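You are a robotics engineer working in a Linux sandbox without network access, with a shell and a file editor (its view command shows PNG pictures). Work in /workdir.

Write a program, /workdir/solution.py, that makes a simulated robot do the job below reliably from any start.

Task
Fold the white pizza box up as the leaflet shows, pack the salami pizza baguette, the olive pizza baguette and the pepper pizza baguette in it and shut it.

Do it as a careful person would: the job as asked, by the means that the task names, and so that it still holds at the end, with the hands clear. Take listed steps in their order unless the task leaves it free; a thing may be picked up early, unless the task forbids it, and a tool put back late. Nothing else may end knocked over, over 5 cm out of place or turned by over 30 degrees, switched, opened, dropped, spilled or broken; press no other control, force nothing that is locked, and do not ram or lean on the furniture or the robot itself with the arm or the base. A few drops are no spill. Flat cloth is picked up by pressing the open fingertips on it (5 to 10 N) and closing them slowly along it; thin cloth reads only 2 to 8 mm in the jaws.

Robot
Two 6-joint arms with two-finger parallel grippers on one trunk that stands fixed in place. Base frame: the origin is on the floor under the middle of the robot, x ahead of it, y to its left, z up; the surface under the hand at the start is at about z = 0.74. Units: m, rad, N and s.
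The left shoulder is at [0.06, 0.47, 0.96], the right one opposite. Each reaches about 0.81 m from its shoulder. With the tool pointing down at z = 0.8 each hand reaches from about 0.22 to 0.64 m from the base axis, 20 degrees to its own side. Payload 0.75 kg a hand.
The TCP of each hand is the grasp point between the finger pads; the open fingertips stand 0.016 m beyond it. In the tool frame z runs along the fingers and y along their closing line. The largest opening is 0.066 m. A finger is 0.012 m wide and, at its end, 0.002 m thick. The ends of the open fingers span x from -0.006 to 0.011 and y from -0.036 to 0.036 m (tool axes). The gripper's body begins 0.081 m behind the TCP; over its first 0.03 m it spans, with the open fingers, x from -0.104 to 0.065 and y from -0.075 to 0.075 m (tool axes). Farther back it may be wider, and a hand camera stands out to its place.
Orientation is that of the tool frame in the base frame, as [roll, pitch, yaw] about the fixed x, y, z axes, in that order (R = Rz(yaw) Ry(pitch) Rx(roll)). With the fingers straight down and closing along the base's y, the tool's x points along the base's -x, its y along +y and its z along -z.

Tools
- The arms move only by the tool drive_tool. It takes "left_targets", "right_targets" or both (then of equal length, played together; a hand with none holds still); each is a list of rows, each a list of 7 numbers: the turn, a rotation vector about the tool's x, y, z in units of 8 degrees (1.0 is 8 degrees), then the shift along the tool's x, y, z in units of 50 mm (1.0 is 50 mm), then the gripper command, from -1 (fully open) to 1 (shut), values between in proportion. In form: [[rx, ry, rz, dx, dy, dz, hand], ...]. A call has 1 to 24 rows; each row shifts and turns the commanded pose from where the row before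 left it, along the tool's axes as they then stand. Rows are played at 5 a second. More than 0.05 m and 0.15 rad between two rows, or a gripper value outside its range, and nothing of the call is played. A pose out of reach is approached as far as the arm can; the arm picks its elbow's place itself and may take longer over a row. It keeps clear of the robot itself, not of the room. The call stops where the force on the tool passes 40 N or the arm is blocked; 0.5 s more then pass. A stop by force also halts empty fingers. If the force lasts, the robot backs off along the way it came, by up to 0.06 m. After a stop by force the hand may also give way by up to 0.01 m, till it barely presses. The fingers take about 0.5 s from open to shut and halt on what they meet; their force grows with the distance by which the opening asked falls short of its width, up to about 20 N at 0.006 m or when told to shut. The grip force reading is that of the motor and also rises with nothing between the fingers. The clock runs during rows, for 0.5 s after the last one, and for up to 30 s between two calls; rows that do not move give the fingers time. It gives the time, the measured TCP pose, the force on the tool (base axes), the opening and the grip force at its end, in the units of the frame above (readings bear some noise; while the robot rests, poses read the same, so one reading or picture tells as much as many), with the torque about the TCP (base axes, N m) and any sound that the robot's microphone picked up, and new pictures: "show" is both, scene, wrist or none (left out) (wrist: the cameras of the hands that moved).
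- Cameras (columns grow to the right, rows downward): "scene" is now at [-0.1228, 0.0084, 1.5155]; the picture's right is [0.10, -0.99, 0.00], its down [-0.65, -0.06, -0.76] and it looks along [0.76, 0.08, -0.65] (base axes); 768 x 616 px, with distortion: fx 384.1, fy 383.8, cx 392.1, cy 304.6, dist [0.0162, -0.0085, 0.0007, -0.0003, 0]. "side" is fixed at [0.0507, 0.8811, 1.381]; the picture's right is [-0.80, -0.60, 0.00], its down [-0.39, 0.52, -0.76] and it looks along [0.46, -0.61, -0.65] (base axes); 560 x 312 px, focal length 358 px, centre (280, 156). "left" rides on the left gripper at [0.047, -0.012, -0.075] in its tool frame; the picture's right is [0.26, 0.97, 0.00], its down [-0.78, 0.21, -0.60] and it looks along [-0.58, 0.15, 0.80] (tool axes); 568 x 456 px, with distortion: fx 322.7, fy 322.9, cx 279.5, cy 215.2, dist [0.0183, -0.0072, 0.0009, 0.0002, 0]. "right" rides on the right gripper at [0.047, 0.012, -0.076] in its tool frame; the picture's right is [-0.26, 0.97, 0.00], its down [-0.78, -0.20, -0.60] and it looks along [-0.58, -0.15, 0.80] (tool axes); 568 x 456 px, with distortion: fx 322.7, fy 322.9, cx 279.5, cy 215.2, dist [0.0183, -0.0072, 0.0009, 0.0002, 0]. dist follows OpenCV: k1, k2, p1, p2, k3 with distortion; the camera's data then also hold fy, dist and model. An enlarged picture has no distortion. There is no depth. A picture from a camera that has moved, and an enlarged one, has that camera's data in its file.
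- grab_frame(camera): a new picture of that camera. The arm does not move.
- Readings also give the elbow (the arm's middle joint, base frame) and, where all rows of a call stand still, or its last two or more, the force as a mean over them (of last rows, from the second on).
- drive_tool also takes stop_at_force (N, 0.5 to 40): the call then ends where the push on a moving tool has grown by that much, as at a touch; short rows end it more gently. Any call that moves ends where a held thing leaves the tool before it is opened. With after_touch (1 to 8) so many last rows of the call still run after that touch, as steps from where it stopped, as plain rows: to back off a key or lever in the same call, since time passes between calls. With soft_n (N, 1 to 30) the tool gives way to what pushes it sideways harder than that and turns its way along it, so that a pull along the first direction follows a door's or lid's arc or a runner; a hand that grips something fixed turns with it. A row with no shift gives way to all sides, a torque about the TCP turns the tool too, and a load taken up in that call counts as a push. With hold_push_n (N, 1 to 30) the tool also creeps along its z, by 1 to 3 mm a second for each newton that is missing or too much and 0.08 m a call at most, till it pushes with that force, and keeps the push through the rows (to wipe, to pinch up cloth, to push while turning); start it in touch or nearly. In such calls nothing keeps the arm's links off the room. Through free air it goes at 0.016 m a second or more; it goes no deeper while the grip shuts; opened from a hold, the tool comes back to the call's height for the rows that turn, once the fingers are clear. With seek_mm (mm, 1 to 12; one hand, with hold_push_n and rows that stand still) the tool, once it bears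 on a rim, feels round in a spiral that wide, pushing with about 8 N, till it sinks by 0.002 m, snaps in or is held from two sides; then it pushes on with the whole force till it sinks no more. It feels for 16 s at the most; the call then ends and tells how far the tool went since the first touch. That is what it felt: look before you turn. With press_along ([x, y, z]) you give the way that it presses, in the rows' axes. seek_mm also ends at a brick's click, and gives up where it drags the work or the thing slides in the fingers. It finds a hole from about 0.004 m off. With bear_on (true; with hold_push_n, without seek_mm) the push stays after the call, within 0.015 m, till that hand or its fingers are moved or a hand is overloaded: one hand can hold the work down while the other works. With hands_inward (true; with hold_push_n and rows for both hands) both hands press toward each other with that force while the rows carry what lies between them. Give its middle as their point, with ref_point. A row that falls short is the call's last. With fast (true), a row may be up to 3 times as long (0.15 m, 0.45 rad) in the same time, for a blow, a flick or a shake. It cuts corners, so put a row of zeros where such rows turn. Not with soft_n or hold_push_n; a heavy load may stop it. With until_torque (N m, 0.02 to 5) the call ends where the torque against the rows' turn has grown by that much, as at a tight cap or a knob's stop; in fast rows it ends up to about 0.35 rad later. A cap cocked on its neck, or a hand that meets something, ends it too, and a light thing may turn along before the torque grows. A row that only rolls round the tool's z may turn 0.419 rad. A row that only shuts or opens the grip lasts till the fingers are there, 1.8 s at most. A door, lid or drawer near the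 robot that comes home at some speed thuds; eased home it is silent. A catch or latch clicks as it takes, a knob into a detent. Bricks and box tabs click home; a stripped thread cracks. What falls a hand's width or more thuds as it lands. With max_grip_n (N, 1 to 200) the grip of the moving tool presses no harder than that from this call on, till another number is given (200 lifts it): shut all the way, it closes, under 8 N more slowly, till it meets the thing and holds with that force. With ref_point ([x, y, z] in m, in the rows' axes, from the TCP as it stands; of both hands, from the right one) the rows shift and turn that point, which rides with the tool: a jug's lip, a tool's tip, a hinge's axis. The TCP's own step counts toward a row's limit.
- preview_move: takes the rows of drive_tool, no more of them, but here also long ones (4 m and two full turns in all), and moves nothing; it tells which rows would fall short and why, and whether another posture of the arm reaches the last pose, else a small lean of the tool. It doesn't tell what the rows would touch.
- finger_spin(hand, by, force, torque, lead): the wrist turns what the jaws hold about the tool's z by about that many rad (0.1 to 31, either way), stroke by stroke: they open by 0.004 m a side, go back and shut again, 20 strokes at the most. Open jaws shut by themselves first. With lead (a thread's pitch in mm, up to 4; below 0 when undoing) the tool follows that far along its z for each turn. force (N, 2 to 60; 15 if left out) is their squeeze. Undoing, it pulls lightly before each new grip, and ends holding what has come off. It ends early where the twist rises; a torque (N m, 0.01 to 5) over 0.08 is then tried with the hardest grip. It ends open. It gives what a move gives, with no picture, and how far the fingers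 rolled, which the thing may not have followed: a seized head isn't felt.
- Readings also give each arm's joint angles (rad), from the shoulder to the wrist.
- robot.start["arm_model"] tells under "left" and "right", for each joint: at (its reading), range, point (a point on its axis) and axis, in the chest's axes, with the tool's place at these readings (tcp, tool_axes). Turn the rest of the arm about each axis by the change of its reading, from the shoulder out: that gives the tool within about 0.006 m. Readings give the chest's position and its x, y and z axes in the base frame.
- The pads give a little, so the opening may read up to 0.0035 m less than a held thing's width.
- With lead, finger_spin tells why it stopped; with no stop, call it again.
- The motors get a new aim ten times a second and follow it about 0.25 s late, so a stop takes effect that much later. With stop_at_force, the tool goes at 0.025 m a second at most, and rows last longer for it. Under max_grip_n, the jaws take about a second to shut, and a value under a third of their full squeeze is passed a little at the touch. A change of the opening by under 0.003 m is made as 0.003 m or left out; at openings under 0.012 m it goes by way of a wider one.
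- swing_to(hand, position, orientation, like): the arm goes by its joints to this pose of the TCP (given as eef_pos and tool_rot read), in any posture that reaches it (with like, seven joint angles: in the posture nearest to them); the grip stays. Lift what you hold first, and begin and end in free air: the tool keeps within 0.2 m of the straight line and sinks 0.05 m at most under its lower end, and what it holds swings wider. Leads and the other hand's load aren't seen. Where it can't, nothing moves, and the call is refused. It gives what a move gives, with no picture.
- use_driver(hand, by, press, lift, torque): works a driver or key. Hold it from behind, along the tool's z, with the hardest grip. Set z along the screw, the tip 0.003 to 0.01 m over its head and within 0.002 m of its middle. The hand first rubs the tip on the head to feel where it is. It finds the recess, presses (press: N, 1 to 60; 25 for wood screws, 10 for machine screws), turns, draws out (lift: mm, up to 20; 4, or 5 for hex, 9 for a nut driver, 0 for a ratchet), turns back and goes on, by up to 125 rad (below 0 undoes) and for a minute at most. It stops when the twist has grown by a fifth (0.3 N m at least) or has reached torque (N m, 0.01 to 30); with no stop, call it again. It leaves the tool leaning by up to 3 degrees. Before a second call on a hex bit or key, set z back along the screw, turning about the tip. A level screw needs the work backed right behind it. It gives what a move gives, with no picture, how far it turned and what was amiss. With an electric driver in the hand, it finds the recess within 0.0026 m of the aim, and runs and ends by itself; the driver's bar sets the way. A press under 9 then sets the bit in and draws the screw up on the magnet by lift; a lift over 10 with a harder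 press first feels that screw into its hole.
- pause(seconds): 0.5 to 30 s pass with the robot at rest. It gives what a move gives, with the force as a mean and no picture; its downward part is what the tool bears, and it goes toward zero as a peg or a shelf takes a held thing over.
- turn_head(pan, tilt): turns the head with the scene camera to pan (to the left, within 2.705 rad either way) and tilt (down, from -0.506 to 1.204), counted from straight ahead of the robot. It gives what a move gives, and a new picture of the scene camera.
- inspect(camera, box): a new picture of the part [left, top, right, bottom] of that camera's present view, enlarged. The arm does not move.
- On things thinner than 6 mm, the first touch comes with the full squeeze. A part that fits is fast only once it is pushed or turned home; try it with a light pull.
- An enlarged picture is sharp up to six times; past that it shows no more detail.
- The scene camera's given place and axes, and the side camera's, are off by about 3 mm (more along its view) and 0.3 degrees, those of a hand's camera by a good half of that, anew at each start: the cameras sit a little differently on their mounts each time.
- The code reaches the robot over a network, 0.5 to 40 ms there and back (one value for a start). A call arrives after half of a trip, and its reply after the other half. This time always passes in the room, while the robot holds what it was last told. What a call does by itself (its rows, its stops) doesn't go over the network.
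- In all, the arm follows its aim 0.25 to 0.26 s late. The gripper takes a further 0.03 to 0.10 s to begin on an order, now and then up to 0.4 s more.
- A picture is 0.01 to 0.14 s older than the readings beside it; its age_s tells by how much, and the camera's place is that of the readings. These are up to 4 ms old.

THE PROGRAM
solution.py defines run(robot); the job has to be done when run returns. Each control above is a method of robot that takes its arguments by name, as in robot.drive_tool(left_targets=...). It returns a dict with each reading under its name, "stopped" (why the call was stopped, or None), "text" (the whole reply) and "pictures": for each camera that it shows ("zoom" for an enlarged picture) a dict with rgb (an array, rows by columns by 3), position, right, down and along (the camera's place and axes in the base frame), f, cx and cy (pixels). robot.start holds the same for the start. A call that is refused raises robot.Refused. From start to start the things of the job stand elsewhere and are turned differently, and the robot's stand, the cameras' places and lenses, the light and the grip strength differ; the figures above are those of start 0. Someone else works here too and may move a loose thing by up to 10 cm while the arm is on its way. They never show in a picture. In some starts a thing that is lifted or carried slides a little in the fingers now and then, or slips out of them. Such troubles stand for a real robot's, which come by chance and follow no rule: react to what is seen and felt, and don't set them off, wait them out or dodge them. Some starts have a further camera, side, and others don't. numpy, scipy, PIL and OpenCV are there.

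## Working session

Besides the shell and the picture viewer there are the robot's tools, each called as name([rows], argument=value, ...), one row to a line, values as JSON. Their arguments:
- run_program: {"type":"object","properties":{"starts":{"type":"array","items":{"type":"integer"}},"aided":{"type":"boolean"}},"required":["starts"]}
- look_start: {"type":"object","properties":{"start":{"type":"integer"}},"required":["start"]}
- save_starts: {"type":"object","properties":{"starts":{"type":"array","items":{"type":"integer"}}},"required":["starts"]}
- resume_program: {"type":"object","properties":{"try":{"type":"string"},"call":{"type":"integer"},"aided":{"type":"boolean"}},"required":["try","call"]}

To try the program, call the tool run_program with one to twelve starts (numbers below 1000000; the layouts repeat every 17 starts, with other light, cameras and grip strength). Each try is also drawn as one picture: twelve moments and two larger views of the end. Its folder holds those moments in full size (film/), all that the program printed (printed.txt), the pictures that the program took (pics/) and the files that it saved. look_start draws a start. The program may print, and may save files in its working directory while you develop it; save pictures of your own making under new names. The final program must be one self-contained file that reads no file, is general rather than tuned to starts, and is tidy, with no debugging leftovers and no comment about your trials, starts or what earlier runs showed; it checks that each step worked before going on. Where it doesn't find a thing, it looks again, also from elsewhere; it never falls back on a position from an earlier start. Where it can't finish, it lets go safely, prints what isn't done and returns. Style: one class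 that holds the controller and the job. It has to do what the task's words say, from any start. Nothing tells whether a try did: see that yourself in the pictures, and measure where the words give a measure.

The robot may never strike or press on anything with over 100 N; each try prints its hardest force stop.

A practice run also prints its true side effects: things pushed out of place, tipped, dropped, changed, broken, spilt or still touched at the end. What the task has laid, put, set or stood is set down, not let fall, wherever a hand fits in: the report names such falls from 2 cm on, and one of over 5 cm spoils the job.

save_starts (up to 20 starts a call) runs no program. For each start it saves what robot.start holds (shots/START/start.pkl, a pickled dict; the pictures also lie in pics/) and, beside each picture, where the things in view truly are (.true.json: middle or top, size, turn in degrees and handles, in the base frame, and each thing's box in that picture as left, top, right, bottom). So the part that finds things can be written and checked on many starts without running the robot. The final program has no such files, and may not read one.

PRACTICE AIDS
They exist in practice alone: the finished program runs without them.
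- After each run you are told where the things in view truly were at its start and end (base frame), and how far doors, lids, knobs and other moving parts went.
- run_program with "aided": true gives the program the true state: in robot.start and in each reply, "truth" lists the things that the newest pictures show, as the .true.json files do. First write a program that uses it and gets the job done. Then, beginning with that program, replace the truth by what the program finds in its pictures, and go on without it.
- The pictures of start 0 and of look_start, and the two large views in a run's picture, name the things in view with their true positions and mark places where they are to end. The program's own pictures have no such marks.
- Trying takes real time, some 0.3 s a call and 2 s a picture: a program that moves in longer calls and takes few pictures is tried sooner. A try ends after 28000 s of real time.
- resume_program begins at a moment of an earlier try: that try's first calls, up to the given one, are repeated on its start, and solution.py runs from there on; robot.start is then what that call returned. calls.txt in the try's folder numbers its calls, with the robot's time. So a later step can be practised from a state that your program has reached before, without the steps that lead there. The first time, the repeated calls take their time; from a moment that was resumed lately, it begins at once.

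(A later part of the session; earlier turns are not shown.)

```bash
cd /workdir && sed -n 420,830p solution.py
```

```text
            arms[0].adrift = True
        rows, passed = [], []
        for number, targets in enumerate(zip(*courses), 1):
            new = [self.rows_to(arm, *target, not pressing) for arm, target in zip(arms, targets)]
            count = max(map(len, new))
            rows += zip(*(part + [[0.0] * 6 + part[-1][6:]] * (count - len(part)) for part in new))
            passed += [number] * count
        for first in range(0, len(rows), 24):
            parts = zip(arms, zip(*rows[first:first + 24]))
            targets = {f"{arm.name}_targets": list(part) for arm, part in parts}
            reply = self.call("drive_tool", **targets, **options)
            if reply["stopped"] or "out of reach" in reply["text"]:
                self.left.adrift = self.right.adrift = True
                for arm in arms:
                    self.take_over(arm)
                if not may_stop:
                    raise RuntimeError(f"the arm was stopped: {reply['stopped'] or 'out of reach'}")
                slip = re.search(r"row (\d+).*left the tool", reply["stopped"] or "")
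                if slip:
                    done = passed[first + int(slip[1]) - 1]
                    self.play(arms, [course[done:] for course in courses], may_stop, **options)
                return

    def follow(self, arm, poses, stride=0.025, **options):
        """Move the hand through these poses on straight ways."""
        course = []
        for start, end in zip([self.hand(arm)] + poses, poses):
            shift, turn = end[0] - start[0], rotvec(start[1].T @ end[1])
            count = max(1, np.linalg.norm(shift) / stride, np.linalg.norm(turn) / 0.096)
            course += [(self.solve(arm, start[0] + share * shift, start[1] @ rotmat(share * turn)),
                        start[2] + share * (end[2] - start[2])) for share in steps(0, 1, 1 / count)]
        self.play([arm], [course], **options)

    def shift(self, arm, offset, **options):
        self.follow(arm, [moved(self.hand(arm), offset)], **options)

    def set_jaws(self, arm, openings, **options):
        self.play([arm], [[(arm.aim, opening) for opening in openings]], **options)

    def arrive(self, arm, pose):
        """Glide to a pose through free air, and trim the joints until the readings agree."""
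        start = self.hand(arm)[0]
        self.follow(arm, [moved(pose, share * 0.015 * unit(start - pose[0])) for share in (1, 0.4, 0.12, 0)
                          if share * 0.015 <= np.linalg.norm(start - pose[0])])
        for _ in range(3):
            point, tool, _ = self.hand(arm, self.joints(arm))
            if np.linalg.norm(point - pose[0]) < 0.0015 and np.linalg.norm(rotvec(tool.T @ pose[1])) < 0.01:
                break
            miss = arm.aim - self.joints(arm)
            miss[np.abs(miss) < 0.0012] = 0
            friction = joint_lag(arm.aim, 1) - joint_lag(arm.aim, 0)
            change = np.where(miss * arm.way < 0, -0.3 * np.sign(miss) * friction, 0.9 * miss)
            arm.trim = np.clip(arm.trim + change, -0.025, 0.025)
            arm.way, arm.farthest = np.where(miss != 0, np.sign(miss), arm.way), arm.aim
            self.set_jaws(arm, [arm.opening])

    def press_down(self, arm, force, **options):
        """Press on what lies just below. The first step takes up the joints' friction."""
        self.shift(arm, (0, 0, -0.002))
        self.set_jaws(arm, [arm.opening] * 10, hold_push_n=force, **options)
        if self.hand(arm, self.joints(arm))[0][2] < -0.008:
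            raise RuntimeError("the fingers find nothing to press on")

    def drag(self, arm, offset, force):
        """Slide what lies under the fingertips, make up for what the arm trails, and lift off."""
        self.press_down(arm, force)
        goal = self.hand(arm, self.joints(arm))[0] + offset @ self.box_frame()[1]
        for _ in range(3):
            miss = (goal - self.hand(arm, self.joints(arm))[0]) * (1, 1, 0)
            if np.linalg.norm(miss) > 0.002:
                self.shift(arm, miss, stride=0.007, hold_push_n=force)
        self.lift_off(arm)

    def lift_off(self, arm):
        self.regain(arm)
        self.shift(arm, (0, 0, 0.06))

    def carry(self, place, arms, poses, shares=None, **options):
        """Slide the box to a place (x, y). Each hand has one pose, or one for each share of the way."""
        start = self.state[BOX].copy()
        change = vec(*place, start[2], 0) - start
        if shares is None:
            shares = steps(0, 1, 0.008 / max(0.016, np.hypot(*change[:2]), 0.23 * abs(change[3])))
        courses = [[] for _ in arms]
        for number, share in enumerate(shares):
            self.state[BOX] = start + share * change
            for arm, course, pose in zip(arms, courses, poses):
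                point, tool, opening = pose[number] if isinstance(pose, list) else pose
                course.append((self.solve(arm, point, tool), opening))
        self.state[BOX] = start
        self.play(arms, courses, **options)
        self.state[BOX] = start + change

    def body(self, arm, q, opening):
        """Points on the fingers, the hand and the forearm."""
        errors = self.state[ARM[arm.name]]
        point, tool, _, origins = arm_frames(arm.name, q + errors[:6])
        finger = FINGER + (0, opening / 2, 0)
        hand = point + np.vstack([finger, finger * (1, -1, 1), HAND_BODY[arm.name]]) @ tool.T
        forearm = np.linspace(origins[2], origins[3], 16)[:, None] + 0.032 * np.vstack([np.eye(3), -np.eye(3)])
        return np.vstack([hand, forearm.reshape(-1, 3)]) + errors[6:9]

    def room_gap(self, points):
        """How far points stay from the platform, the table, the tray and the things beside them."""
        x, y, z = (points - (0, 0, self.state[BOX[2]])).T
        (right, left), front = self.free, self.edge - x
        solids = [(x - PLATFORM_FRONT, z - PLATFORM_HEIGHT), (front, z), (front, z - 0.025, y - right),
                  (front, z - CLUTTER_HEIGHT, np.minimum(y - right + 0.25, left - 0.01 - y))]
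        return min(np.max(gaps, 0).min() for gaps in solids)

    def gaps(self, arm, targets):
        """How far the arm stays from everything else at each of these (joints, opening) targets."""
        other = self.left if arm is self.right else self.right
        near = cKDTree(np.vstack([self.card_points(), self.body(other, other.aim, other.opening)]))
        bodies = (self.body(arm, *target) for target in targets)
        return np.array([min(near.query(body, distance_upper_bound=0.05)[0].min(), self.room_gap(body))
                         for body in bodies])

    def travel(self, arm, goal, opening, least=0.008):
        """Take the arm to these joint angles by the clearest of several routes."""
        self.regain(arm)
        arm.trim, routes = np.zeros(6), [[goal]]
        for lift in np.radians([6, 14, 26, 40]):
            up = vec(0, -lift, 0, 0, 0, 0)
            routes += [[arm.aim + up, goal + up, goal], [arm.aim + up, PARKED, goal + up, goal]]
        best = np.inf
        for route in routes:
            joints = [a + share * (b - a) for a, b in zip([arm.aim] + route, route)
                      for share in steps(0, 1, 1 / max(1, np.linalg.norm((b - a) / JOINT_STRIDE)))]
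            if 0.1 * len(joints) < best and all(within(q, JOINT_RANGE) for q in joints):
                course = list(zip(joints, np.linspace(arm.opening, opening, len(joints) + 1)[1:]))
                gaps = self.gaps(arm, course)
                cost = 0.1 * len(course) + (np.maximum(0.045 - gaps, 0)**2).sum() / 0.012**2
                if cost < best and gaps[2:-2].min(initial=1) > least:
                    best, chosen = cost, course
        if best == np.inf:
            raise RuntimeError(f"the {arm.name} arm finds no free way")
        self.play([arm], [chosen])

    def park(self, arm):
        if np.abs(arm.aim - PARKED).max() > 0.1:
            self.travel(arm, PARKED, max(arm.opening, 0.03), least=0)

    def approach(self, arm, pose, hover=None):
        """Travel to a pose near the card, look from there, and glide in if the box still stands."""
        hover = hover or self.backed(arm, pose, 0.055)
        self.travel(arm, self.solve(arm, *hover[:2]), hover[2])
        before = self.to_room(pose[0])
        self.look(arm)
        if np.linalg.norm(self.to_room(pose[0]) - before) > 0.02:
            raise RuntimeError("the box has moved")
        self.follow(arm, [hover])
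        self.arrive(arm, pose)

    def check_place(self, arm, slack, trouble):
        if np.linalg.norm(self.hand(arm, self.joints(arm))[0] - self.hand(arm)[0]) > slack:
            raise RuntimeError(trouble)

    def holds(self, arm):
        return 0.0009 < self.width(arm) < 0.007

    def check_pinch(self, arm):
        if not self.holds(arm):
            raise RuntimeError(f"the {arm.name} hand doesn't hold the card")

    def pinch(self, arm):
        self.set_jaws(arm, [0.022, 0.013, 0, 0, 0])
        self.check_pinch(arm)

    def let_go(self, arm, opening=0.026, back=0.06):
        self.set_jaws(arm, [opening] * 3, max_grip_n=200)
        self.follow(arm, [self.backed(arm, self.hand(arm), back)])

    def clear_view(self, arm, angles):
        """Park an arm and see where the hinges stand that it has moved."""
        self.expect(angles)
        self.park(arm)
        self.look()

    # ---- The box as the filter has it ----

    def box_frame(self, state=None):
        place = (self.state if state is None else state)[BOX]
        return place[:3], rotmat((0, 0, place[3]))

    def angles(self, state=None):
        return dict(zip(HINGE, np.degrees((self.state if state is None else state)[ANGLES])))

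    def angle(self, hinge):
        return self.angles()[hinge]

    def to_room(self, point):
        origin, turn = self.box_frame()
        return origin + np.asarray(point) @ turn.T

    def to_box(self, point):
        origin, turn = self.box_frame()
        return (point - origin) @ turn

    def room_frames(self, state):
        """The turns and shifts of all panels, from the flat drawing to the room."""
        origin, turn = self.box_frame(state)
        turns, shifts = map(np.array, zip(*panel_frames(self.angles(state)).values()))
        return turn @ turns, origin + shifts @ turn.T

    def card_points(self, without=()):
        turns, shifts = self.room_frames(self.state)
        points = np.einsum("nij,nj->ni", turns[CARD_PANEL], CARD_POINT) + shifts[CARD_PANEL]
        return points[~np.isin(CARD_PANEL, [NAMES.index(name) for name in without])]

    def forget(self, indices, doubt):
        self.doubt[indices, :] = self.doubt[:, indices] = 0
        self.doubt[indices, indices] = np.square(doubt)

    def expect(self, angles, felt=False):
        """Note where hinges should stand now. The next look searches for them, unless it was felt."""
        for hinge, angle in angles.items():
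            self.state[HINGE[hinge]] = self.resting[NAMES.index(hinge) - 1] = np.radians(angle)
        if not felt:
            self.unseen.update(angles)

    # ---- Seeing ----

    def make_view(self, picture, arm=None):
        """A picture with its white balanced on the card, and what stuff it shows where."""
        rgb = cv2.GaussianBlur(picture["rgb"].astype("f4"), (0, 0), 0.7) + 4
        bright = rgb[rgb[..., 2] >= np.percentile(rgb[..., 2], 94)]
        rgb /= np.median(bright, 0)
        red, green, blue = rgb.transpose(2, 0, 1)
        dark = cv2.morphologyEx((rgb.max(2) < 0.36).astype("u1"), cv2.MORPH_OPEN, disc(4))
        axes = np.array([picture["right"], picture["down"], picture["along"]]).T
        view = SimpleNamespace(
            picture=picture, arm=arm, rgb=rgb, level=np.log(blue), maps={},
            card=((red < 1.52 * blue) & (blue > 0.3)).astype("f4"),
            wood=((red > 1.5 * blue) & (red < 1.65 * green) & (red > 0.35)).astype("f4"),
            sauce=np.clip(np.log(red / green) / 0.6 - 0.6, 0, 1),
            hidden=cv2.dilate(dark, disc(2)).astype("f4"),
            place=np.array(picture["position"]), axes=Rotation.from_matrix(axes).as_matrix())
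        if arm:
            view.q = self.joints(arm)
            point, tool = arm_frames(arm.name, view.q)[:2]
            view.place, view.axes = (view.place - point) @ tool, tool.T @ view.axes
        return view

    def camera(self, view, state):
        """The camera's true place and axes, and the twist of it that each state entry causes."""
        linear, angular = np.zeros((2, len(state), 3))
        if view.arm:
            mine = ARM[view.arm.name]
            q = view.q + state[mine[:6]] + state[JITTER]
            point, tool, joint_axes, origins = arm_frames(view.arm.name, q)
            base, mount = state[mine[6:9]], mine[9:]
            place, axes = point + base + tool @ view.place, tool @ view.axes
            for joints in (mine[:6], JITTER):
                linear[joints], angular[joints] = np.cross(origins + base, joint_axes), joint_axes
            linear[mine[6:9]], mounts = np.eye(3), [mount]
        else:
            place, axes, mounts = view.place, view.axes, [HEAD, JITTER]
        for mount in mounts:
            place, axes = place + axes @ state[mount[:3]], axes @ rotmat(state[mount[3:]])
            linear[mount[:3]] = angular[mount[3:]] = axes.T
            linear[mount[3:]] = np.cross(place, axes.T)
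        return place, axes, np.hstack([linear, angular])

    def visible_edges(self, view, state):
        """The rim points at which white card should end in the picture, and the way across."""
        camera = self.camera(view, state)
        turns, shifts = self.room_frames(state)
        point = np.einsum("nij,nj->ni", turns[RIM_PANEL], RIM_POINT) + shifts[RIM_PANEL]
        out, face = np.einsum("nij,nj->ni", turns[RIM_PANEL], RIM_OUT), turns[RIM_PANEL, :, 2]
        ray = unit(point - camera[0])
        facing, cut_facing = -(face * ray).sum(1), -(out * ray).sum(1)
        face = face * np.sign(facing)[:, None]
        point = point + face * CARD / 2
        beyond = unit(out * np.abs(facing)[:, None] - face * cut_facing[:, None])
        rays = (np.vstack([point, point + 0.006 * beyond]) - camera[0]) @ turns
        eye = np.einsum("pi,pij->pj", camera[0] - shifts, turns)[:, None]
        share = -eye[..., 2] / (rays[..., 2] + 1e-12)
        met = (panel_at(eye + share[..., None] * rays) == np.arange(len(NAMES))[:, None]) & (share > 0)
        first, behind = np.split(np.where(met, share, 9).min(0), 2)
        depth = (point - camera[0]) @ camera[1][:, 2]
        shown = (depth > 0.03) & ((1 - first) * depth < 0.005) & ((1 - behind) * depth < 0.008)
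        shown &= RIM_CUT & (cut_facing > 0.2) | (behind == 9) & (np.abs(facing) > 0.12)
        point, beyond, along = point[shown], beyond[shown], np.cross(out, face)[shown]
        pixel, ahead, past = (project(view.picture, camera, point + 1e-4 * d) for d in (0, along, beyond))
        across = unit(ahead - pixel)[:, ::-1] * (1, -1)
        across *= np.sign((across * (past - pixel)).sum(1))[:, None]
        return SimpleNamespace(point=point, pixel=pixel, across=across, panel=RIM_PANEL[shown],
                               camera=camera, turns=turns, shifts=shifts)

    def evidence(self, view, pixel, across, slack):
        """For each edge point: 1 if the picture has such an edge within the slack, below 0 if not."""
        if slack not in view.maps:
            dx, dy = (cv2.Sobel(view.level, -1, *order, scale=1 / 8) for order in ((1, 0), (0, 1)))
            size, maps = np.hypot(dx, dy), []
            grid = np.dstack(np.meshgrid(*map(np.arange, size.shape[::-1]))).astype("f4")
            inner = grid + 2.5 * np.dstack([dx, dy]) / (size[..., None] + 1e-9)
            strength = np.clip(size / 0.06 - 0.4, 0, 1) * cv2.remap(view.card, inner, None, 0)
            for way in np.arange(16) * np.pi / 8:
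                aligned = -(dx * np.cos(way) + dy * np.sin(way)) > 0.88 * size
                found = cv2.dilate(strength * aligned * (1 - view.hidden), disc(slack))
                found = cv2.GaussianBlur(found, (0, 0), 0.4 * slack)
                maps.append(np.pad(found - 0.45 * (1 - view.hidden), 1))
            view.maps[slack] = np.array(maps)
        maps = view.maps[slack]
        way = np.round(np.arctan2(across[..., 1], across[..., 0]) * 8 / np.pi).astype(int) % 16
        cell = np.clip(pixel + 1.5, 0, (maps.shape[2] - 1, maps.shape[1] - 1)).astype(int)
        return maps[way, cell[..., 1], cell[..., 0]] / 0.55

    def likeliest(self, view, states, slack, costs=0):
        edges = (self.visible_edges(view, state) for state in states)
        scores = [self.evidence(view, e.pixel, e.across, slack).sum() for e in edges]
        return states[np.argmax(np.array(scores) - costs)]

    def search_place(self, view, state, reach, swing, size):
        """Slide and turn the whole box over a grid and return the state that suits best."""
        edges = self.visible_edges(view, state)
        thin = max(1, int(size / 0.003))
        points, across = edges.point[::thin] - state[BOX[:3]], edges.across[::thin]
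        grid = np.r_[-reach, steps(-reach, reach, size)]
        slides = np.array(list(product(grid, grid, [0])))
        slack = max(2, round(0.6 * size * view.picture["f"]))
        best = -np.inf
        for yaw in np.r_[-swing, steps(-swing, swing, 220 * size)]:
            moved = state[BOX[:3]] + slides[:, None] + points @ Rz(yaw).T
            pixels = project(view.picture, edges.camera, moved)
            scores = self.evidence(view, pixels, across @ Rz(-yaw)[:2, :2].T, slack).sum(1)
            if scores.max() > best:
                best, change = scores.max(), np.r_[slides[scores.argmax()], np.radians(yaw)]
        state = state.copy()
        state[BOX] += change
        return state

    def search_angles(self, view, state, expected):
        """Swing each freshly moved hinge through its range, also with its child held level."""
        if self.unseen.issuperset(FRONT):
            curls = [list(front_angles(*curl).values()) for curl in product(range(30, 91, 6), range(60, 181, 30))]
            states = np.tile(state, (len(curls) + 1, 1))
            states[1:, [HINGE[hinge] for hinge in FRONT]] = np.radians(curls)
            state = self.likeliest(view, states, 3, 3 * np.abs(states - expected)[:, ANGLES].sum(1))
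        hinges = [hinge for hinge in HINGE if hinge in self.unseen]
        pairs = [(PANELS[hinge][0], hinge) for hinge in hinges[::-1] if PANELS[hinge][0] in hinges]
        for hinge, child in [(hinge, None) for hinge in hinges] + pairs * 2:
            for first, second in [(hinge, child)] + [(child, None)] * bool(child):
                size = 1.5 if "lid" in carried_by(first) and not second else 4
                options = np.radians(np.arange(-3, 125, size))
                states = np.tile(state, (len(options), 1))
                states[:, HINGE[first]] = options
                if second:
                    states[:, HINGE[second]] += state[HINGE[first]] - options
                away = np.abs(states - expected)[:, ANGLES].sum(1)
                state = self.likeliest(view, np.vstack([state, states]), 3,
                                       np.r_[np.abs(state - expected)[ANGLES].sum(), away] * 3)
        return state

    def refine(self, view, state, prior, radii):
        """Pull the edges onto the picture's. Returns the state, its doubt and the share that fits."""
        sure = np.linalg.inv(self.doubt)
        for radius in radii:
            edges = self.visible_edges(view, state)
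            offsets = np.arange(-radius - 3, radius + 3.1, 0.5)
            pixels = edges.pixel[:, None] + edges.across[:, None] * offsets[:, None]
            level, free = sample(view.level, pixels), sample(view.hidden, pixels, 1) < 0.5
            drop = (level[:, 4:-8] - level[:, 8:-4]) * (sample(view.card, pixels[:, :-12]) > 0.5)
            drop *= free[:, :-12] & free[:, 12:]
            peak = (np.minimum(drop, 0.2 + 0.2 * drop) * (1 - 0.4 * (offsets[6:-6] / radius)**2)).argmax(1)
            light = np.exp(level)
            fall = np.maximum(light[:, :-1] - light[:, 1:], 0)**2
            fall *= np.abs(offsets[1:] - 0.25 - offsets[6 + peak, None]) < 2.5
            miss = fall @ (offsets[1:] - 0.25) / (fall.sum(1) + 1e-12)
            found = drop[np.arange(len(peak)), peak] > 0.09
            weight = found / (1 + (miss / max(0.8, radius / 3))**2)**2
            jacobian = self.edge_jacobian(view, state, edges, edges.pixel, edges.across)
            total = sure + jacobian.T @ (jacobian * weight[:, None])
            state = state + np.linalg.solve(total, jacobian.T @ (weight * miss) - sure @ (state - prior))
        fits = (found & (np.abs(miss) < 1.5))[free.all(1)]
        return state, np.linalg.inv(total), fits.sum() / max(len(fits), 40)

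    def edge_jacobian(self, view, state, edges, pixel, across):
        """How many pixels each edge point moves across its edge with each entry of the state."""
        place, axes, camera_twists = edges.camera
        seen = (edges.point - place) @ axes
        slope = np.c_[across, -(across * seen[:, :2]).sum(1) / seen[:, 2]]
        slope = slope @ axes.T * view.picture["f"] / seen[:, 2:]
        lever = np.c_[slope, np.cross(edges.point, slope)]
        jacobian = -lever @ camera_twists.T
        jacobian[:, BOX[:3]] = slope
        jacobian[:, BOX[3]] = np.cross(edges.point - state[BOX[:3]], slope)[:, 2]
        for number, (_, pivot, axis, _) in list(enumerate(PANELS.values()))[1:]:
            axis = edges.turns[number] @ vec(*axis, 0)
            pivot = edges.turns[number] @ vec(*pivot, 0) + edges.shifts[number]
            moved = lever @ np.r_[np.cross(pivot, axis), axis]
            jacobian[:, ANGLES[number - 1]] = moved * CARRIES[edges.panel, number - 1]
        return jacobian

    def fit_box(self, view, reach, least):
        """Find the box and its hinges in a view of the scene camera. Returns whether it fits."""
        self.state[JITTER] = 0
        self.forget(JITTER, [0.0003] * 3 + [0.0002] * 3)
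        self.forget(BOX[[0, 1, 3]], (0.02, 0.02, 0.1))
        loose = {name for hinge in self.unseen for name in carried_by(hinge)}
        loose = np.array([hinge in loose for hinge in HINGE])
        self.forget(ANGLES, np.where(loose, 0.2, 0.05))
        state = self.state.copy()
        state[ANGLES] = np.where(loose, state[ANGLES], self.resting)
        if reach > 0.03:
            state = self.search_place(view, state, reach, 36, max(0.008, reach / 24))
        state = self.search_place(view, state, 0.021, 6, 0.003)
        starts = [state] + [self.search_angles(view, state, self.state)] * bool(self.unseen)
        fits = [self.refine(view, start, start, (9, 6, 4, 3, 2, 2)) for start in starts]
        state, doubt, share = fits[-1] if fits[-1][2] > fits[0][2] + 0.015 else fits[0]
```

```bash
cd /workdir && sed -n 830,1250p solution.py
```

```text
        state, doubt, share = fits[-1] if fits[-1][2] > fits[0][2] + 0.015 else fits[0]
        least *= 0.7 if self.lid_slope() > 150 else 1
        if share > least:
            self.state, self.doubt, self.unseen = state, doubt, set()
            self.resting = np.where(loose | (doubt[ANGLES, ANGLES] < 0.02**2), state[ANGLES], self.resting)
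        return share > least

    def fit_hand(self, view):
        """Learn an arm's errors from how its camera sees the box. Returns whether it fits."""
        self.state[JITTER] = 0
        self.forget(JITTER, np.radians([0.06, 0.08, 0.08, 0.25, 0.25, 0.25]))
        spread = np.linalg.cholesky(self.doubt + 1e-14 * np.eye(len(self.state)))
        state = self.state
        for count, scale, slack in ((300, 1, 14), (100, 0.4, 8)):
            guesses = state + scale * self.random.standard_normal((count, len(state))) @ spread.T
            state = self.likeliest(view, np.vstack([state, guesses]), slack)
        state, doubt, share = self.refine(view, state, self.state, (18, 12, 8, 5, 3, 2, 2))
        if share > 0.7:
            self.state, self.doubt = state, doubt
        return share > 0.7

    def zoom_on(self, points, margin):
        """An enlarged view from the scene camera that holds these points of the room."""
        scene = self.scene
        camera = np.array(scene["position"]), np.array([scene["right"], scene["down"], scene["along"]]).T
        corners = margin * np.array(list(product((-1, 1), (-1, 1), [0])))
        pixels = project(scene, camera, (points[:, None] + corners).reshape(-1, 3))
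        box = np.clip([pixels.min(0), pixels.max(0)], 0, scene["rgb"].shape[1::-1]).astype(int)
        reply = self.call("inspect", camera="scene", box=box.ravel().tolist())
        return self.make_view(reply["pictures"]["zoom"])

    def hand_view(self, arm):
        return self.make_view(self.call("grab_frame", camera=arm.name)["pictures"][arm.name], arm)

    def look(self, arm=None):
        """See where the box is, near its last place or farther off, and check an arm against it."""
        if not any(self.fit_box(self.zoom_on(self.card_points(), reach + 0.03), reach, least)
                   for reach, least in ((0.02, 0.75), (0.13, 0.55))):
            raise RuntimeError("the box can't be made out")
        if arm:
            self.fit_hand(self.hand_view(arm))

    def find_box(self):
        """Search the whole table for the box, with the head turned other ways if need be."""
        for pan, tilt in ((0.2, 0.9), (0.55, 0.9), (-0.15, 0.9), (0.2, 0.7)):
            self.scene = self.call("turn_head", pan=pan, tilt=tilt)["pictures"]["scene"]
            if self.fit_box(self.zoom_on(self.card_points(), 0.25), 0.25, 0.6):
                return self.look()
        raise RuntimeError("the box is not to be found")

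    def from_above(self, view, image, xs, ys, height):
        """An image of the view redrawn on a level grid: rows follow x and columns y."""
        points = np.stack(np.meshgrid(xs, ys, [self.state[BOX[2]] + height], indexing="ij"), -1)
        pixels = project(view.picture, self.camera(view, self.state), points[:, :, 0])
        return cv2.remap(image, pixels.astype("f4"), None, cv2.INTER_LINEAR)

    def measure_table(self, view):
        """Find the table's near edge, and how far the table is free past both ends of the blank."""
        xs, ys = np.arange(0.2, 0.7, 0.002), self.state[BOX[1]] + np.arange(-0.5, 0.7, 0.002)
        red = self.from_above(view, view.rgb[..., 0].copy(), xs, ys, 0) + 1e-3
        wood = self.from_above(view, view.wood, xs, ys, 0) > 0.5
        cells = np.stack(np.meshgrid(xs, ys, [0], indexing="ij"), -1)[:, :, 0]
        blank = cv2.dilate((panel_at(self.to_box(cells)) >= 0).astype("u1"), disc(6)) > 0
        rise = gaussian_filter1d(np.log(red), 1, 0, order=1)
        rise = (np.minimum(rise, 0.1) * (np.roll(wood, -4, 0) & ~blank)).sum(1) / (~blank).sum(1)
        rise[xs > self.state[BOX[0]] - 0.05] = 0
        peaks = (rise > 0.5 * rise.max()) & (rise >= np.roll(rise, 1)) & (rise >= np.roll(rise, -1))
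        self.edge = xs[peaks][-1]
        taken = ~(wood | blank) & (xs[:, None] > self.edge + 0.012) & (xs[:, None] < self.edge + 0.28)
        blocked, middle = taken.sum(0) > 8, self.to_room((0, 0.1, 0))[1]
        self.free = (max(ys[blocked & (ys < middle)], default=ys[0]),
                     min(ys[blocked & (ys > middle)], default=ys[-1]))

    def outlines(self, view, image, shape, middle, reach, yaws, height, cell=0.002):
        """Where the image is bright just inside a shape and dark outside: (score, point, yaw), best first."""
        grid = np.arange(-reach - shape[0], reach + shape[0], cell)
        top = self.from_above(view, image, middle[0] + grid, middle[1] + grid, height)
        span = np.arange(-round(1.3 * shape[0] / cell), round(1.3 * shape[0] / cell) + 1) * cell
        local, scores = np.stack(np.meshgrid(span, span, indexing="ij"), -1), []
        for yaw in yaws:
            distance = outside(local @ Rz(yaw)[:2, :2], shape)
            inner, outer = (np.exp(-((distance - at) / 0.003)**2) for at in (-0.003, 0.005))
            scores.append(cv2.filter2D(top, -1, (inner / inner.sum() - outer / outer.sum()).astype("f4")))
        best, near = np.max(scores, 0), np.abs(grid) <= reach
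        peaks = np.argwhere((best >= cv2.dilate(best, disc(0.03 / cell))) & near & near[:, None])
        found = [(best[i, j], vec(middle[0] + grid[i], middle[1] + grid[j], self.state[BOX[2]]),
                  yaws[np.argmax([score[i, j] for score in scores])]) for i, j in peaks]
        return sorted(found, key=lambda match: -match[0])

    def find_food(self):
        """The baguettes by kind as (point, yaw), and the tray under or beside them."""
        middle = vec(0.5, (self.free[0] + self.state[BOX[1]]) / 2 - 0.04, self.state[BOX[2]])
        view, food = self.zoom_on(middle + np.outer((-1, 1), (0, 0.12, 0)), 0.24), {}
        matches = self.outlines(view, view.sauce, SAUCE, middle, 0.32, np.arange(0, 180, 4), SAUCE_HEIGHT)
        for score, point, yaw in matches:
            spots = np.array(list(product(np.arange(-0.055, 0.055, 0.001), np.arange(-0.012, 0.012, 0.001),
                                          [SAUCE_HEIGHT])))
            pixels = project(view.picture, self.camera(view, self.state), point + spots @ Rz(yaw).T)
            red, green, blue = (sample(view.rgb[..., k], pixels) for k in range(3))
            cheese = np.mean((green > 1.3 * blue) & (red < 1.4 * green))
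            light = red / np.percentile(red, 80)
            toppings = {"salami": np.mean(red > 2 * green) / 0.48, "olive": np.mean(light < 0.35) / 0.13,
                        "pepper": np.mean((green > red) & (green > 1.3 * blue) & (light < 0.75)) / 0.15}
            if score > 0.27 and cheese > 0.1:
                food.setdefault(max(toppings, key=toppings.get), (point, yaw))
        around = self.tray[0] if self.tray else vec(0.5, self.free[0] - 0.1)
        score, *tray = self.outlines(view, 1 - view.wood, TRAY, around, 0.14, np.arange(-40, 41, 2), 0.01)[0]
        self.tray = tray if score > 0.3 else None
        if self.tray:
            self.free = tray[0][1] + np.abs(Rz(tray[1])[1, :2]) @ TRAY[:2], self.free[1]
        return food

    # ---- Holding and bending card ----

    def on_panel(self, panel, spot, angles=None):
        """Where a spot (x, y, z) of the flat drawing is at these hinge angles, and the panel's turn."""
        turn, shift = panel_frames({**self.angles(), **(angles or {})})[panel]
        return shift + turn @ spot, turn

    def grip_on(self, panel, spot, way, angles=None, flipped=True):
        """The pose that pinches a panel. Spot and the fingers' heading are those of the flat drawing."""
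        point, turn = self.on_panel(panel, vec(*spot, 0), angles)
        return point, turn @ Rz(way) @ LEVEL @ Rz(180 * flipped), 0.0

    def take(self, arm, pose, opening=0.034):
        self.approach(arm, (*pose[:2], opening))
        self.pinch(arm)

    def crease(self, arm, pose, start, peak, rest, seconds):
        """Bend a pinched panel far past its place, let the crease set, and ease it back."""
        self.follow(arm, [pose(angle) for angle in steps(start, peak, 4)])
        self.wait(seconds)
        self.check_pinch(arm)
        self.follow(arm, [pose(angle) for angle in steps(peak, rest, 4)])

    def stands_at(self, place, slack):
        return np.hypot(*(self.state[BOX[:2]] - place)) < slack and abs(self.state[BOX[3]]) < 5 * slack

    def folding_place(self, least=0.402, inset=0.08):
        """A place at the table's edge that both arms reach, with room for the flat blank."""
        return max(least, self.edge + inset), np.clip(0.2, self.free[0] + 0.23, self.free[1] - 0.41)

    # ---- Leaflet, step 2: the side walls ----

    def wall_spot(self):
        """Where along a side wall the left hand works, so that its wrist stays well bent."""
        return np.clip(0.25 - self.state[BOX[1]], -0.075, 0.06)

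    def way_to_edge(self):
        """How far the blank has to slide for its near wall to overhang the table's edge."""
        x, y = self.folding_place(0.426, 0.133)
        return vec(x - 0.1065 - self.to_room((-0.1065, self.wall_spot(), 0))[0], y - self.state[BOX[1]], 0)

    def drag_blank(self):
        arm, point = self.left, vec(-0.02, 0.085, 0.011)
        self.approach(arm, (point, self.facing(arm, point, 0), 0.06))
        way = self.way_to_edge()
        self.drag(arm, way, 8)
        self.state[BOX[:3]] += way
        self.clear_view(arm, {})

    def tip_blank(self):
        """The left hand pins the far wall down while the right one tips the blank up about it."""
        self.restore_blank()
        wall, hinge = self.angle("near side") + 3, vec(0.1065, 0, CARD / 2)

        def pose(rise):
            for way in range(52, 53 + int(rise / 2)):
                angles = {"near side": wall - 0.7 * rise}
                point, tool, _ = self.grip_on("near side", (-0.1245, -0.128), way, angles)
                point, tool = hinge + Ry(rise) @ (point - hinge), Ry(rise) @ tool
                if self.reaches(self.right, point, tool):
                    break
            return point, tool, 0.0

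        self.take(self.right, pose(0), 0.04)
        self.approach(self.left, (vec(0.118, 0.04, 0.011), DOWN, 0.0))
        self.press_down(self.left, 12, bear_on=True)
        self.follow(self.right, [pose(rise) for rise in np.r_[steps(0, 52, 2.5), steps(52, 27, 2.5)]])
        self.regain(self.left)
        self.shift(self.left, (0.02, 0, 0.06))
        self.follow(self.right, [pose(rise) for rise in steps(27, 0, 2.5)])
        self.let_go(self.right)
        self.park(self.right)
        self.clear_view(self.left, {"far side": 16, "near side": 82})

    def at_foot(self, side, y, lean, width, opening, lift=0.0):
        """One fingertip on the bottom at a wall's foot, the other one this far beyond it."""
        sense = SIDES[side]
        tool = Ry(-sense * lean) @ JAWS_X
        return (*by_finger(-sense, vec(sense * 0.1, y, 0.008 + lift), tool, width)[:2], opening)

    def raise_side(self, side):
        """With one finger pressed on the bottom, the other draws a wall's edge in.

        A low wall is wedged in the jaws and rolled up with the hand; it springs back by half.
        A steeper one stands up between them and can be creased.
        """
        arm, wall = self.left, f"{side} side"
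        if side == "far":
            self.restore_blank()
            self.attempt("lift the far wall off the table", lambda: self.angle(wall) > 9, self.tip_blank)
        elif self.angle(wall) < LOW_WALL or self.way_to_edge()[0] > 0.01:
            self.attempt("bring the blank to the table's edge",
                         lambda: (np.abs(self.way_to_edge()) < (0.007, 0.02, 1)).all(), self.drag_blank)
        y, low = self.wall_spot(), self.angle(wall) < LOW_WALL
        lean, force, grip = (ROLL[side][0], 6, 8) if low else (0, 10, 200)
        span = 0.004 + WALL * cosd(self.angle(wall) - lean) if low else 0.015
        pose = partial(self.at_foot, side, y, lean)
        self.approach(arm, pose(0.06, 0.06), pose(0.06, 0.06, 0.065))
        self.press_down(arm, force)
        squeeze = [pose(max(opening, span), opening) for opening in steps(0.06, max(span - 0.008, 0.013), 0.004)]
        self.follow(arm, squeeze + squeeze[-1:] * 2, hold_push_n=force, max_grip_n=grip, may_stop=True)
        if self.width(arm) > 0.022:
            self.roll_wall(side, y, lean)
        else:
            self.crease_wall(side, y)

    def roll_wall(self, side, y, first):
        arm, wall, last = self.left, f"{side} side", ROLL[side][1]
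        pose, width = partial(self.at_foot, side, y), self.width(arm)
        self.follow(arm, [pose(lean, width, arm.opening) for lean in steps(first, last, 2.4)],
                    hold_push_n=6, may_stop=True)
        self.set_jaws(arm, [arm.opening] * 10, hold_push_n=6, bear_on=True, may_stop=True)
        self.wait(20)
        self.follow(arm, [pose(last - 17, width, OPEN, 0.01)], max_grip_n=200)
        self.regain(arm)
        self.follow(arm, [pose(0, width, OPEN, 0.06)])
        self.clear_view(arm, {wall: 0.58 * (self.angle(wall) + last - first)})

    def crease_wall(self, side, y):
        """Bend a wall till it stays up, then take it nearer its edge so that the hand clears the bottom."""
        arm, wall, sense = self.left, f"{side} side", SIDES[side]

        def bent(angle, out=0.134):
            pose = self.grip_on(wall, (sense * out, y), 90 + 90 * sense, {wall: angle}, sense > 0)
            return moved(pose, (0, 0, 0.002))

        self.regain(arm)
        self.follow(arm, [bent(90, 0.113)] * 4, may_stop=True)
        self.check_pinch(arm)
        self.crease(arm, partial(bent, out=0.113), 90, 130, 80, 10)
        self.set_jaws(arm, [0.024] * 3)
        self.follow(arm, [(*bent(80)[:2], 0.024)], stride=0.007)
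        self.pinch(arm)
        if not self.stands_at(self.folding_place(), 0.01):
            self.carry(self.folding_place(), [arm], [bent(80)])
        self.crease(arm, bent, 80, 144, 86, 40)
        self.check_pinch(arm)
        self.let_go(arm)
        self.expect({wall: 83}, felt=True)
        self.clear_view(arm, {})

    # ---- Step 3: the ears ----

    def near_wall_grip(self, angle):
        y = -0.05 if self.front_is_locked() else 0.035
        return self.grip_on("near side", (-0.132, y), -20, {"near side": angle})

    def fetch_box(self, place):
        pose = self.near_wall_grip(self.angle("near side") + 1)
        self.take(self.left, pose, 0.028)
        self.carry(place, [self.left], [pose])
        self.let_go(self.left)
        self.clear_view(self.left, {})

    def restore_blank(self):
        """Bring the half-folded blank back to where it is worked on, if it has strayed."""
        if not self.stands_at(self.folding_place(), 0.025):
            self.fetch_box(self.folding_place())

    def fold_back_ear(self, side):
        ear, wall, sense = f"{side} back ear", f"{side} side", SIDES[side]

        def pose(angle):
            return self.grip_on(ear, (sense * 0.1335, 0.149), 90 + 90 * sense, {ear: angle, wall: 85})

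        self.take(self.left, pose(self.angle(ear)), 0.03)
        self.crease(self.left, pose, self.angle(ear), 150, 84, 20)
        self.let_go(self.left, 0.024)
        self.clear_view(self.left, {ear: 82, wall: 84})

    def fold_front_ear(self, side):
        """Sweep an ear in with the shut fingers, as the wrist can't turn that far here."""
        arm, ear, sense = self.left, f"{side} front ear", SIDES[side]

        def pose(angle, lift=0.0, off=0.009):
            point = self.on_panel(ear, vec(sense * 0.156, -0.1433, -off), {ear: angle})[0]
            point[2] = 0.05 + lift
            farthest = point + 0.02 * unit(point - self.to_box(SHOULDER[arm.name]))
            tool = self.leaning(arm, farthest, Rx(-27) @ JAWS_X_FLIPPED)
            return point + 0.02 * tool[:, 2], tool, 0.0

        start = self.angle(ear)
        self.approach(arm, pose(start, 0, 0.018), pose(start, 0.05, 0.018))
        self.follow(arm, [pose(angle) for angle in steps(start, 133, 9)])
        self.wait(20)
        self.follow(arm, [pose(angle) for angle in steps(133, 60, 10)] + [pose(60, 0.05)])
        self.clear_view(arm, {ear: 88, f"{side} side": 84})

    def open_ears(self):
        return [(side, end) for end in ("back", "front") for side in SIDES
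                if self.angle(f"{side} {end} ear") < 72]

    def fold_ears(self):
        self.restore_blank()
        point = vec(0, -0.19, 0.011)
        pose = point, self.facing(self.right, point, 36), 0.04
        self.approach(self.right, pose, moved(pose, (0, 0, 0.06)))
        self.press_down(self.right, 8, bear_on=True)
        for side, end in self.open_ears():
            (self.fold_back_ear if end == "back" else self.fold_front_ear)(side)
        self.lift_off(self.right)
        self.clear_view(self.right, {})

    # ---- Steps 4 to 6: the front wall ----

    def front_fold(self):
        return self.angle("wall top") + self.angle("inner wall")

    def raise_front(self):
        """The right hand's fingers roll the front up and over. The left one holds the near wall and
        leans it in, which keeps its ear below the fold."""
        left, right = self.arms
        rise, fold = self.angle("front wall"), self.front_fold()

        def pushing(rise, fold, out=0.092, off=0.005):
            point = self.on_panel("inner wall", vec(-0.07, -0.1065 - out, -off), front_angles(rise, fold))[0]
            point[2] = max(point[2], 0.008)
            return point, self.facing(right, point, 38), 0.0

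        y = self.folding_place()[1]
        place = self.folding_place(0.375 + np.clip(y - 0.1, 0, 0.027))[0], np.clip(0.19, y - 0.09, y)
        held = self.near_wall_grip(self.angle("near side") + 1)
        self.take(left, held, 0.03)
        if rise < 20:
            if not self.stands_at(self.folding_place(), 0.013):
                self.carry(self.folding_place(), [left], [held])
            beside = moved(pushing(0, 0, 0.095), (0, -0.032, 0.008))
            self.approach(right, moved(beside, (0, 0, 0.018)), moved(beside, (0, 0, 0.06)))
            self.shift(left, (0.009, 0, 0.06), stride=0.01)
            self.follow(right, [beside, pushing(0, 0, 0.095)], stride=0.008)
        else:
            self.carry(place, [left], [held])
            self.approach(right, pushing(rise, fold, off=0.018))
        held = moved(self.near_wall_grip(99), (0, 0, -0.002))
        self.follow(left, [held], stride=0.01)
        rises = steps(max(rise, 5), 90, 4)
        self.carry(place, self.arms, [held, [pushing(angle, fold) for angle in rises]], 1 - cosd(rises))
        self.follow(right, [pushing(90, angle, 0.083) for angle in (fold, *steps(fold, 120, 4))])
        point = self.hand(right)[0]
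        away = heading(point - self.to_box(SHOULDER["right"]))
        self.follow(right, [(point, self.leaning(right, point, Rz(away + turn) @ Ry(-lean) @ DOWN), 0.0)
                            for turn, lean in ((0, 25), (-30, 45))])
        self.wait(30)
        self.let_go(left, 0.03, 0.07)
        squared = {f"{side} {part}": 90 for side in SIDES for part in ("side", "front ear")}
        self.expect({**front_angles(87, 115), **squared})
        self.unseen -= set(FRONT[1:])
        self.clear_view(left, {})
        if self.angle("front wall") < 75:
            raise RuntimeError("the front wall has fallen back")

    def lock_front(self):
        self.raise_front()
        self.tuck_front()

    def tuck_front(self):
        """The left hand straddles the front, squeezes the inner wall down and rocks it till the tabs click."""
        (left, right), x = self.arms, 0.045
        pitch = next((pitch for pitch in range(0, 30, 3)
                      if self.reaches(left, vec(x, -0.108, 0.01), Rx(3) @ Ry(-pitch) @ DOWN)), 30)

        def pose(fold, lift=0.0, gap=0.004):
            point = self.on_panel("inner wall", vec(x, -0.2036, -0.0025), front_angles(90, fold))[0]
            return by_finger(1, point + (0, 0, lift), Rx(-3) @ Ry(-pitch) @ DOWN, point[1] + 0.108 + gap)

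        self.approach(left, pose(105, 0.025, 0.011), pose(105, 0.06, 0.011))
        self.follow(left, [pose(105, 0, 0.011)] + [pose(fold) for fold in (110, 114, 118)], stride=0.008)
        aside = vec(-0.085, -0.125, 0.085), self.hand(right)[1], 0.006
        self.follow(right, [aside, self.backed(right, aside, 0.06)])
        self.heard = ""
        self.follow(left, [pose(fold, -0.003) for fold in steps(118, 136, 5)], may_stop=True)
        self.check_place(left, 0.018, "the fingers have landed on the front wall")
        self.wait(20)
        self.follow(left, [pose(fold, -0.004, 0.002) for fold in (*steps(136, 160, 5), 160, 160)], may_stop=True)
        self.wait(20)
        self.follow(left, [(*pose(fold, 0, 0)[:2], 0.0) for fold in (165, 170, 175, 180, 180, 180)]
                    + [(*pose(180, lift, 0)[:2], 0.0) for lift in (0.002, 0.004, 0.006, 0.008, 0.008)],
                    may_stop=True)
        for swing in range(10, 19):
            for tool in (Rx(roll) @ Ry(-pitch) @ DOWN for roll in (-swing, 3)):
                point = by_finger(-1, vec(x, -0.108, 0.013), tool, self.width(left))[0]
                self.follow(left, [(point, tool, 0.0)] * 3, stride=0.002, may_stop=True)
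            if self.heard.count("click") >= 2:
                break
        self.expect(front_angles(90, 180) if "click" in self.heard else front_angles(50, 115))
        self.follow(left, [(vec(x, -0.116, 0.018), Ry(-pitch) @ DOWN, OPEN)], stride=0.003, may_stop=True)
        self.let_go(left, OPEN, 0.07)
        self.park(left)
        self.clear_view(right, {})

    def front_is_locked(self):
        return self.angle("front wall") > 82 and self.front_fold() > 150

    # ---- Steps 7 and 8: the lid, its wings and its flap ----

    def hold_box(self, place, slack=0.012):
        """Pinch the near wall with the right hand, bring the box to a place and hold it down."""
        arm = self.right
        if not self.holds(arm):
            pose = self.grip_on("near side", (-0.133, -0.045), 47, {"near side": 90})
            if not within(self.solve(arm, *moved(pose, (0, 0.008, -0.003))[:2]), JOINT_RANGE):
                self.fetch_box(self.lid_place())
            self.take(arm, pose, 0.027)
            self.shift(arm, HOLD_DOWN)
        self.look()
        if not self.stands_at(place, slack):
            self.shift(arm, -HOLD_DOWN)
            self.carry(place, [arm], [self.hand(arm)])
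            self.shift(arm, HOLD_DOWN)
```

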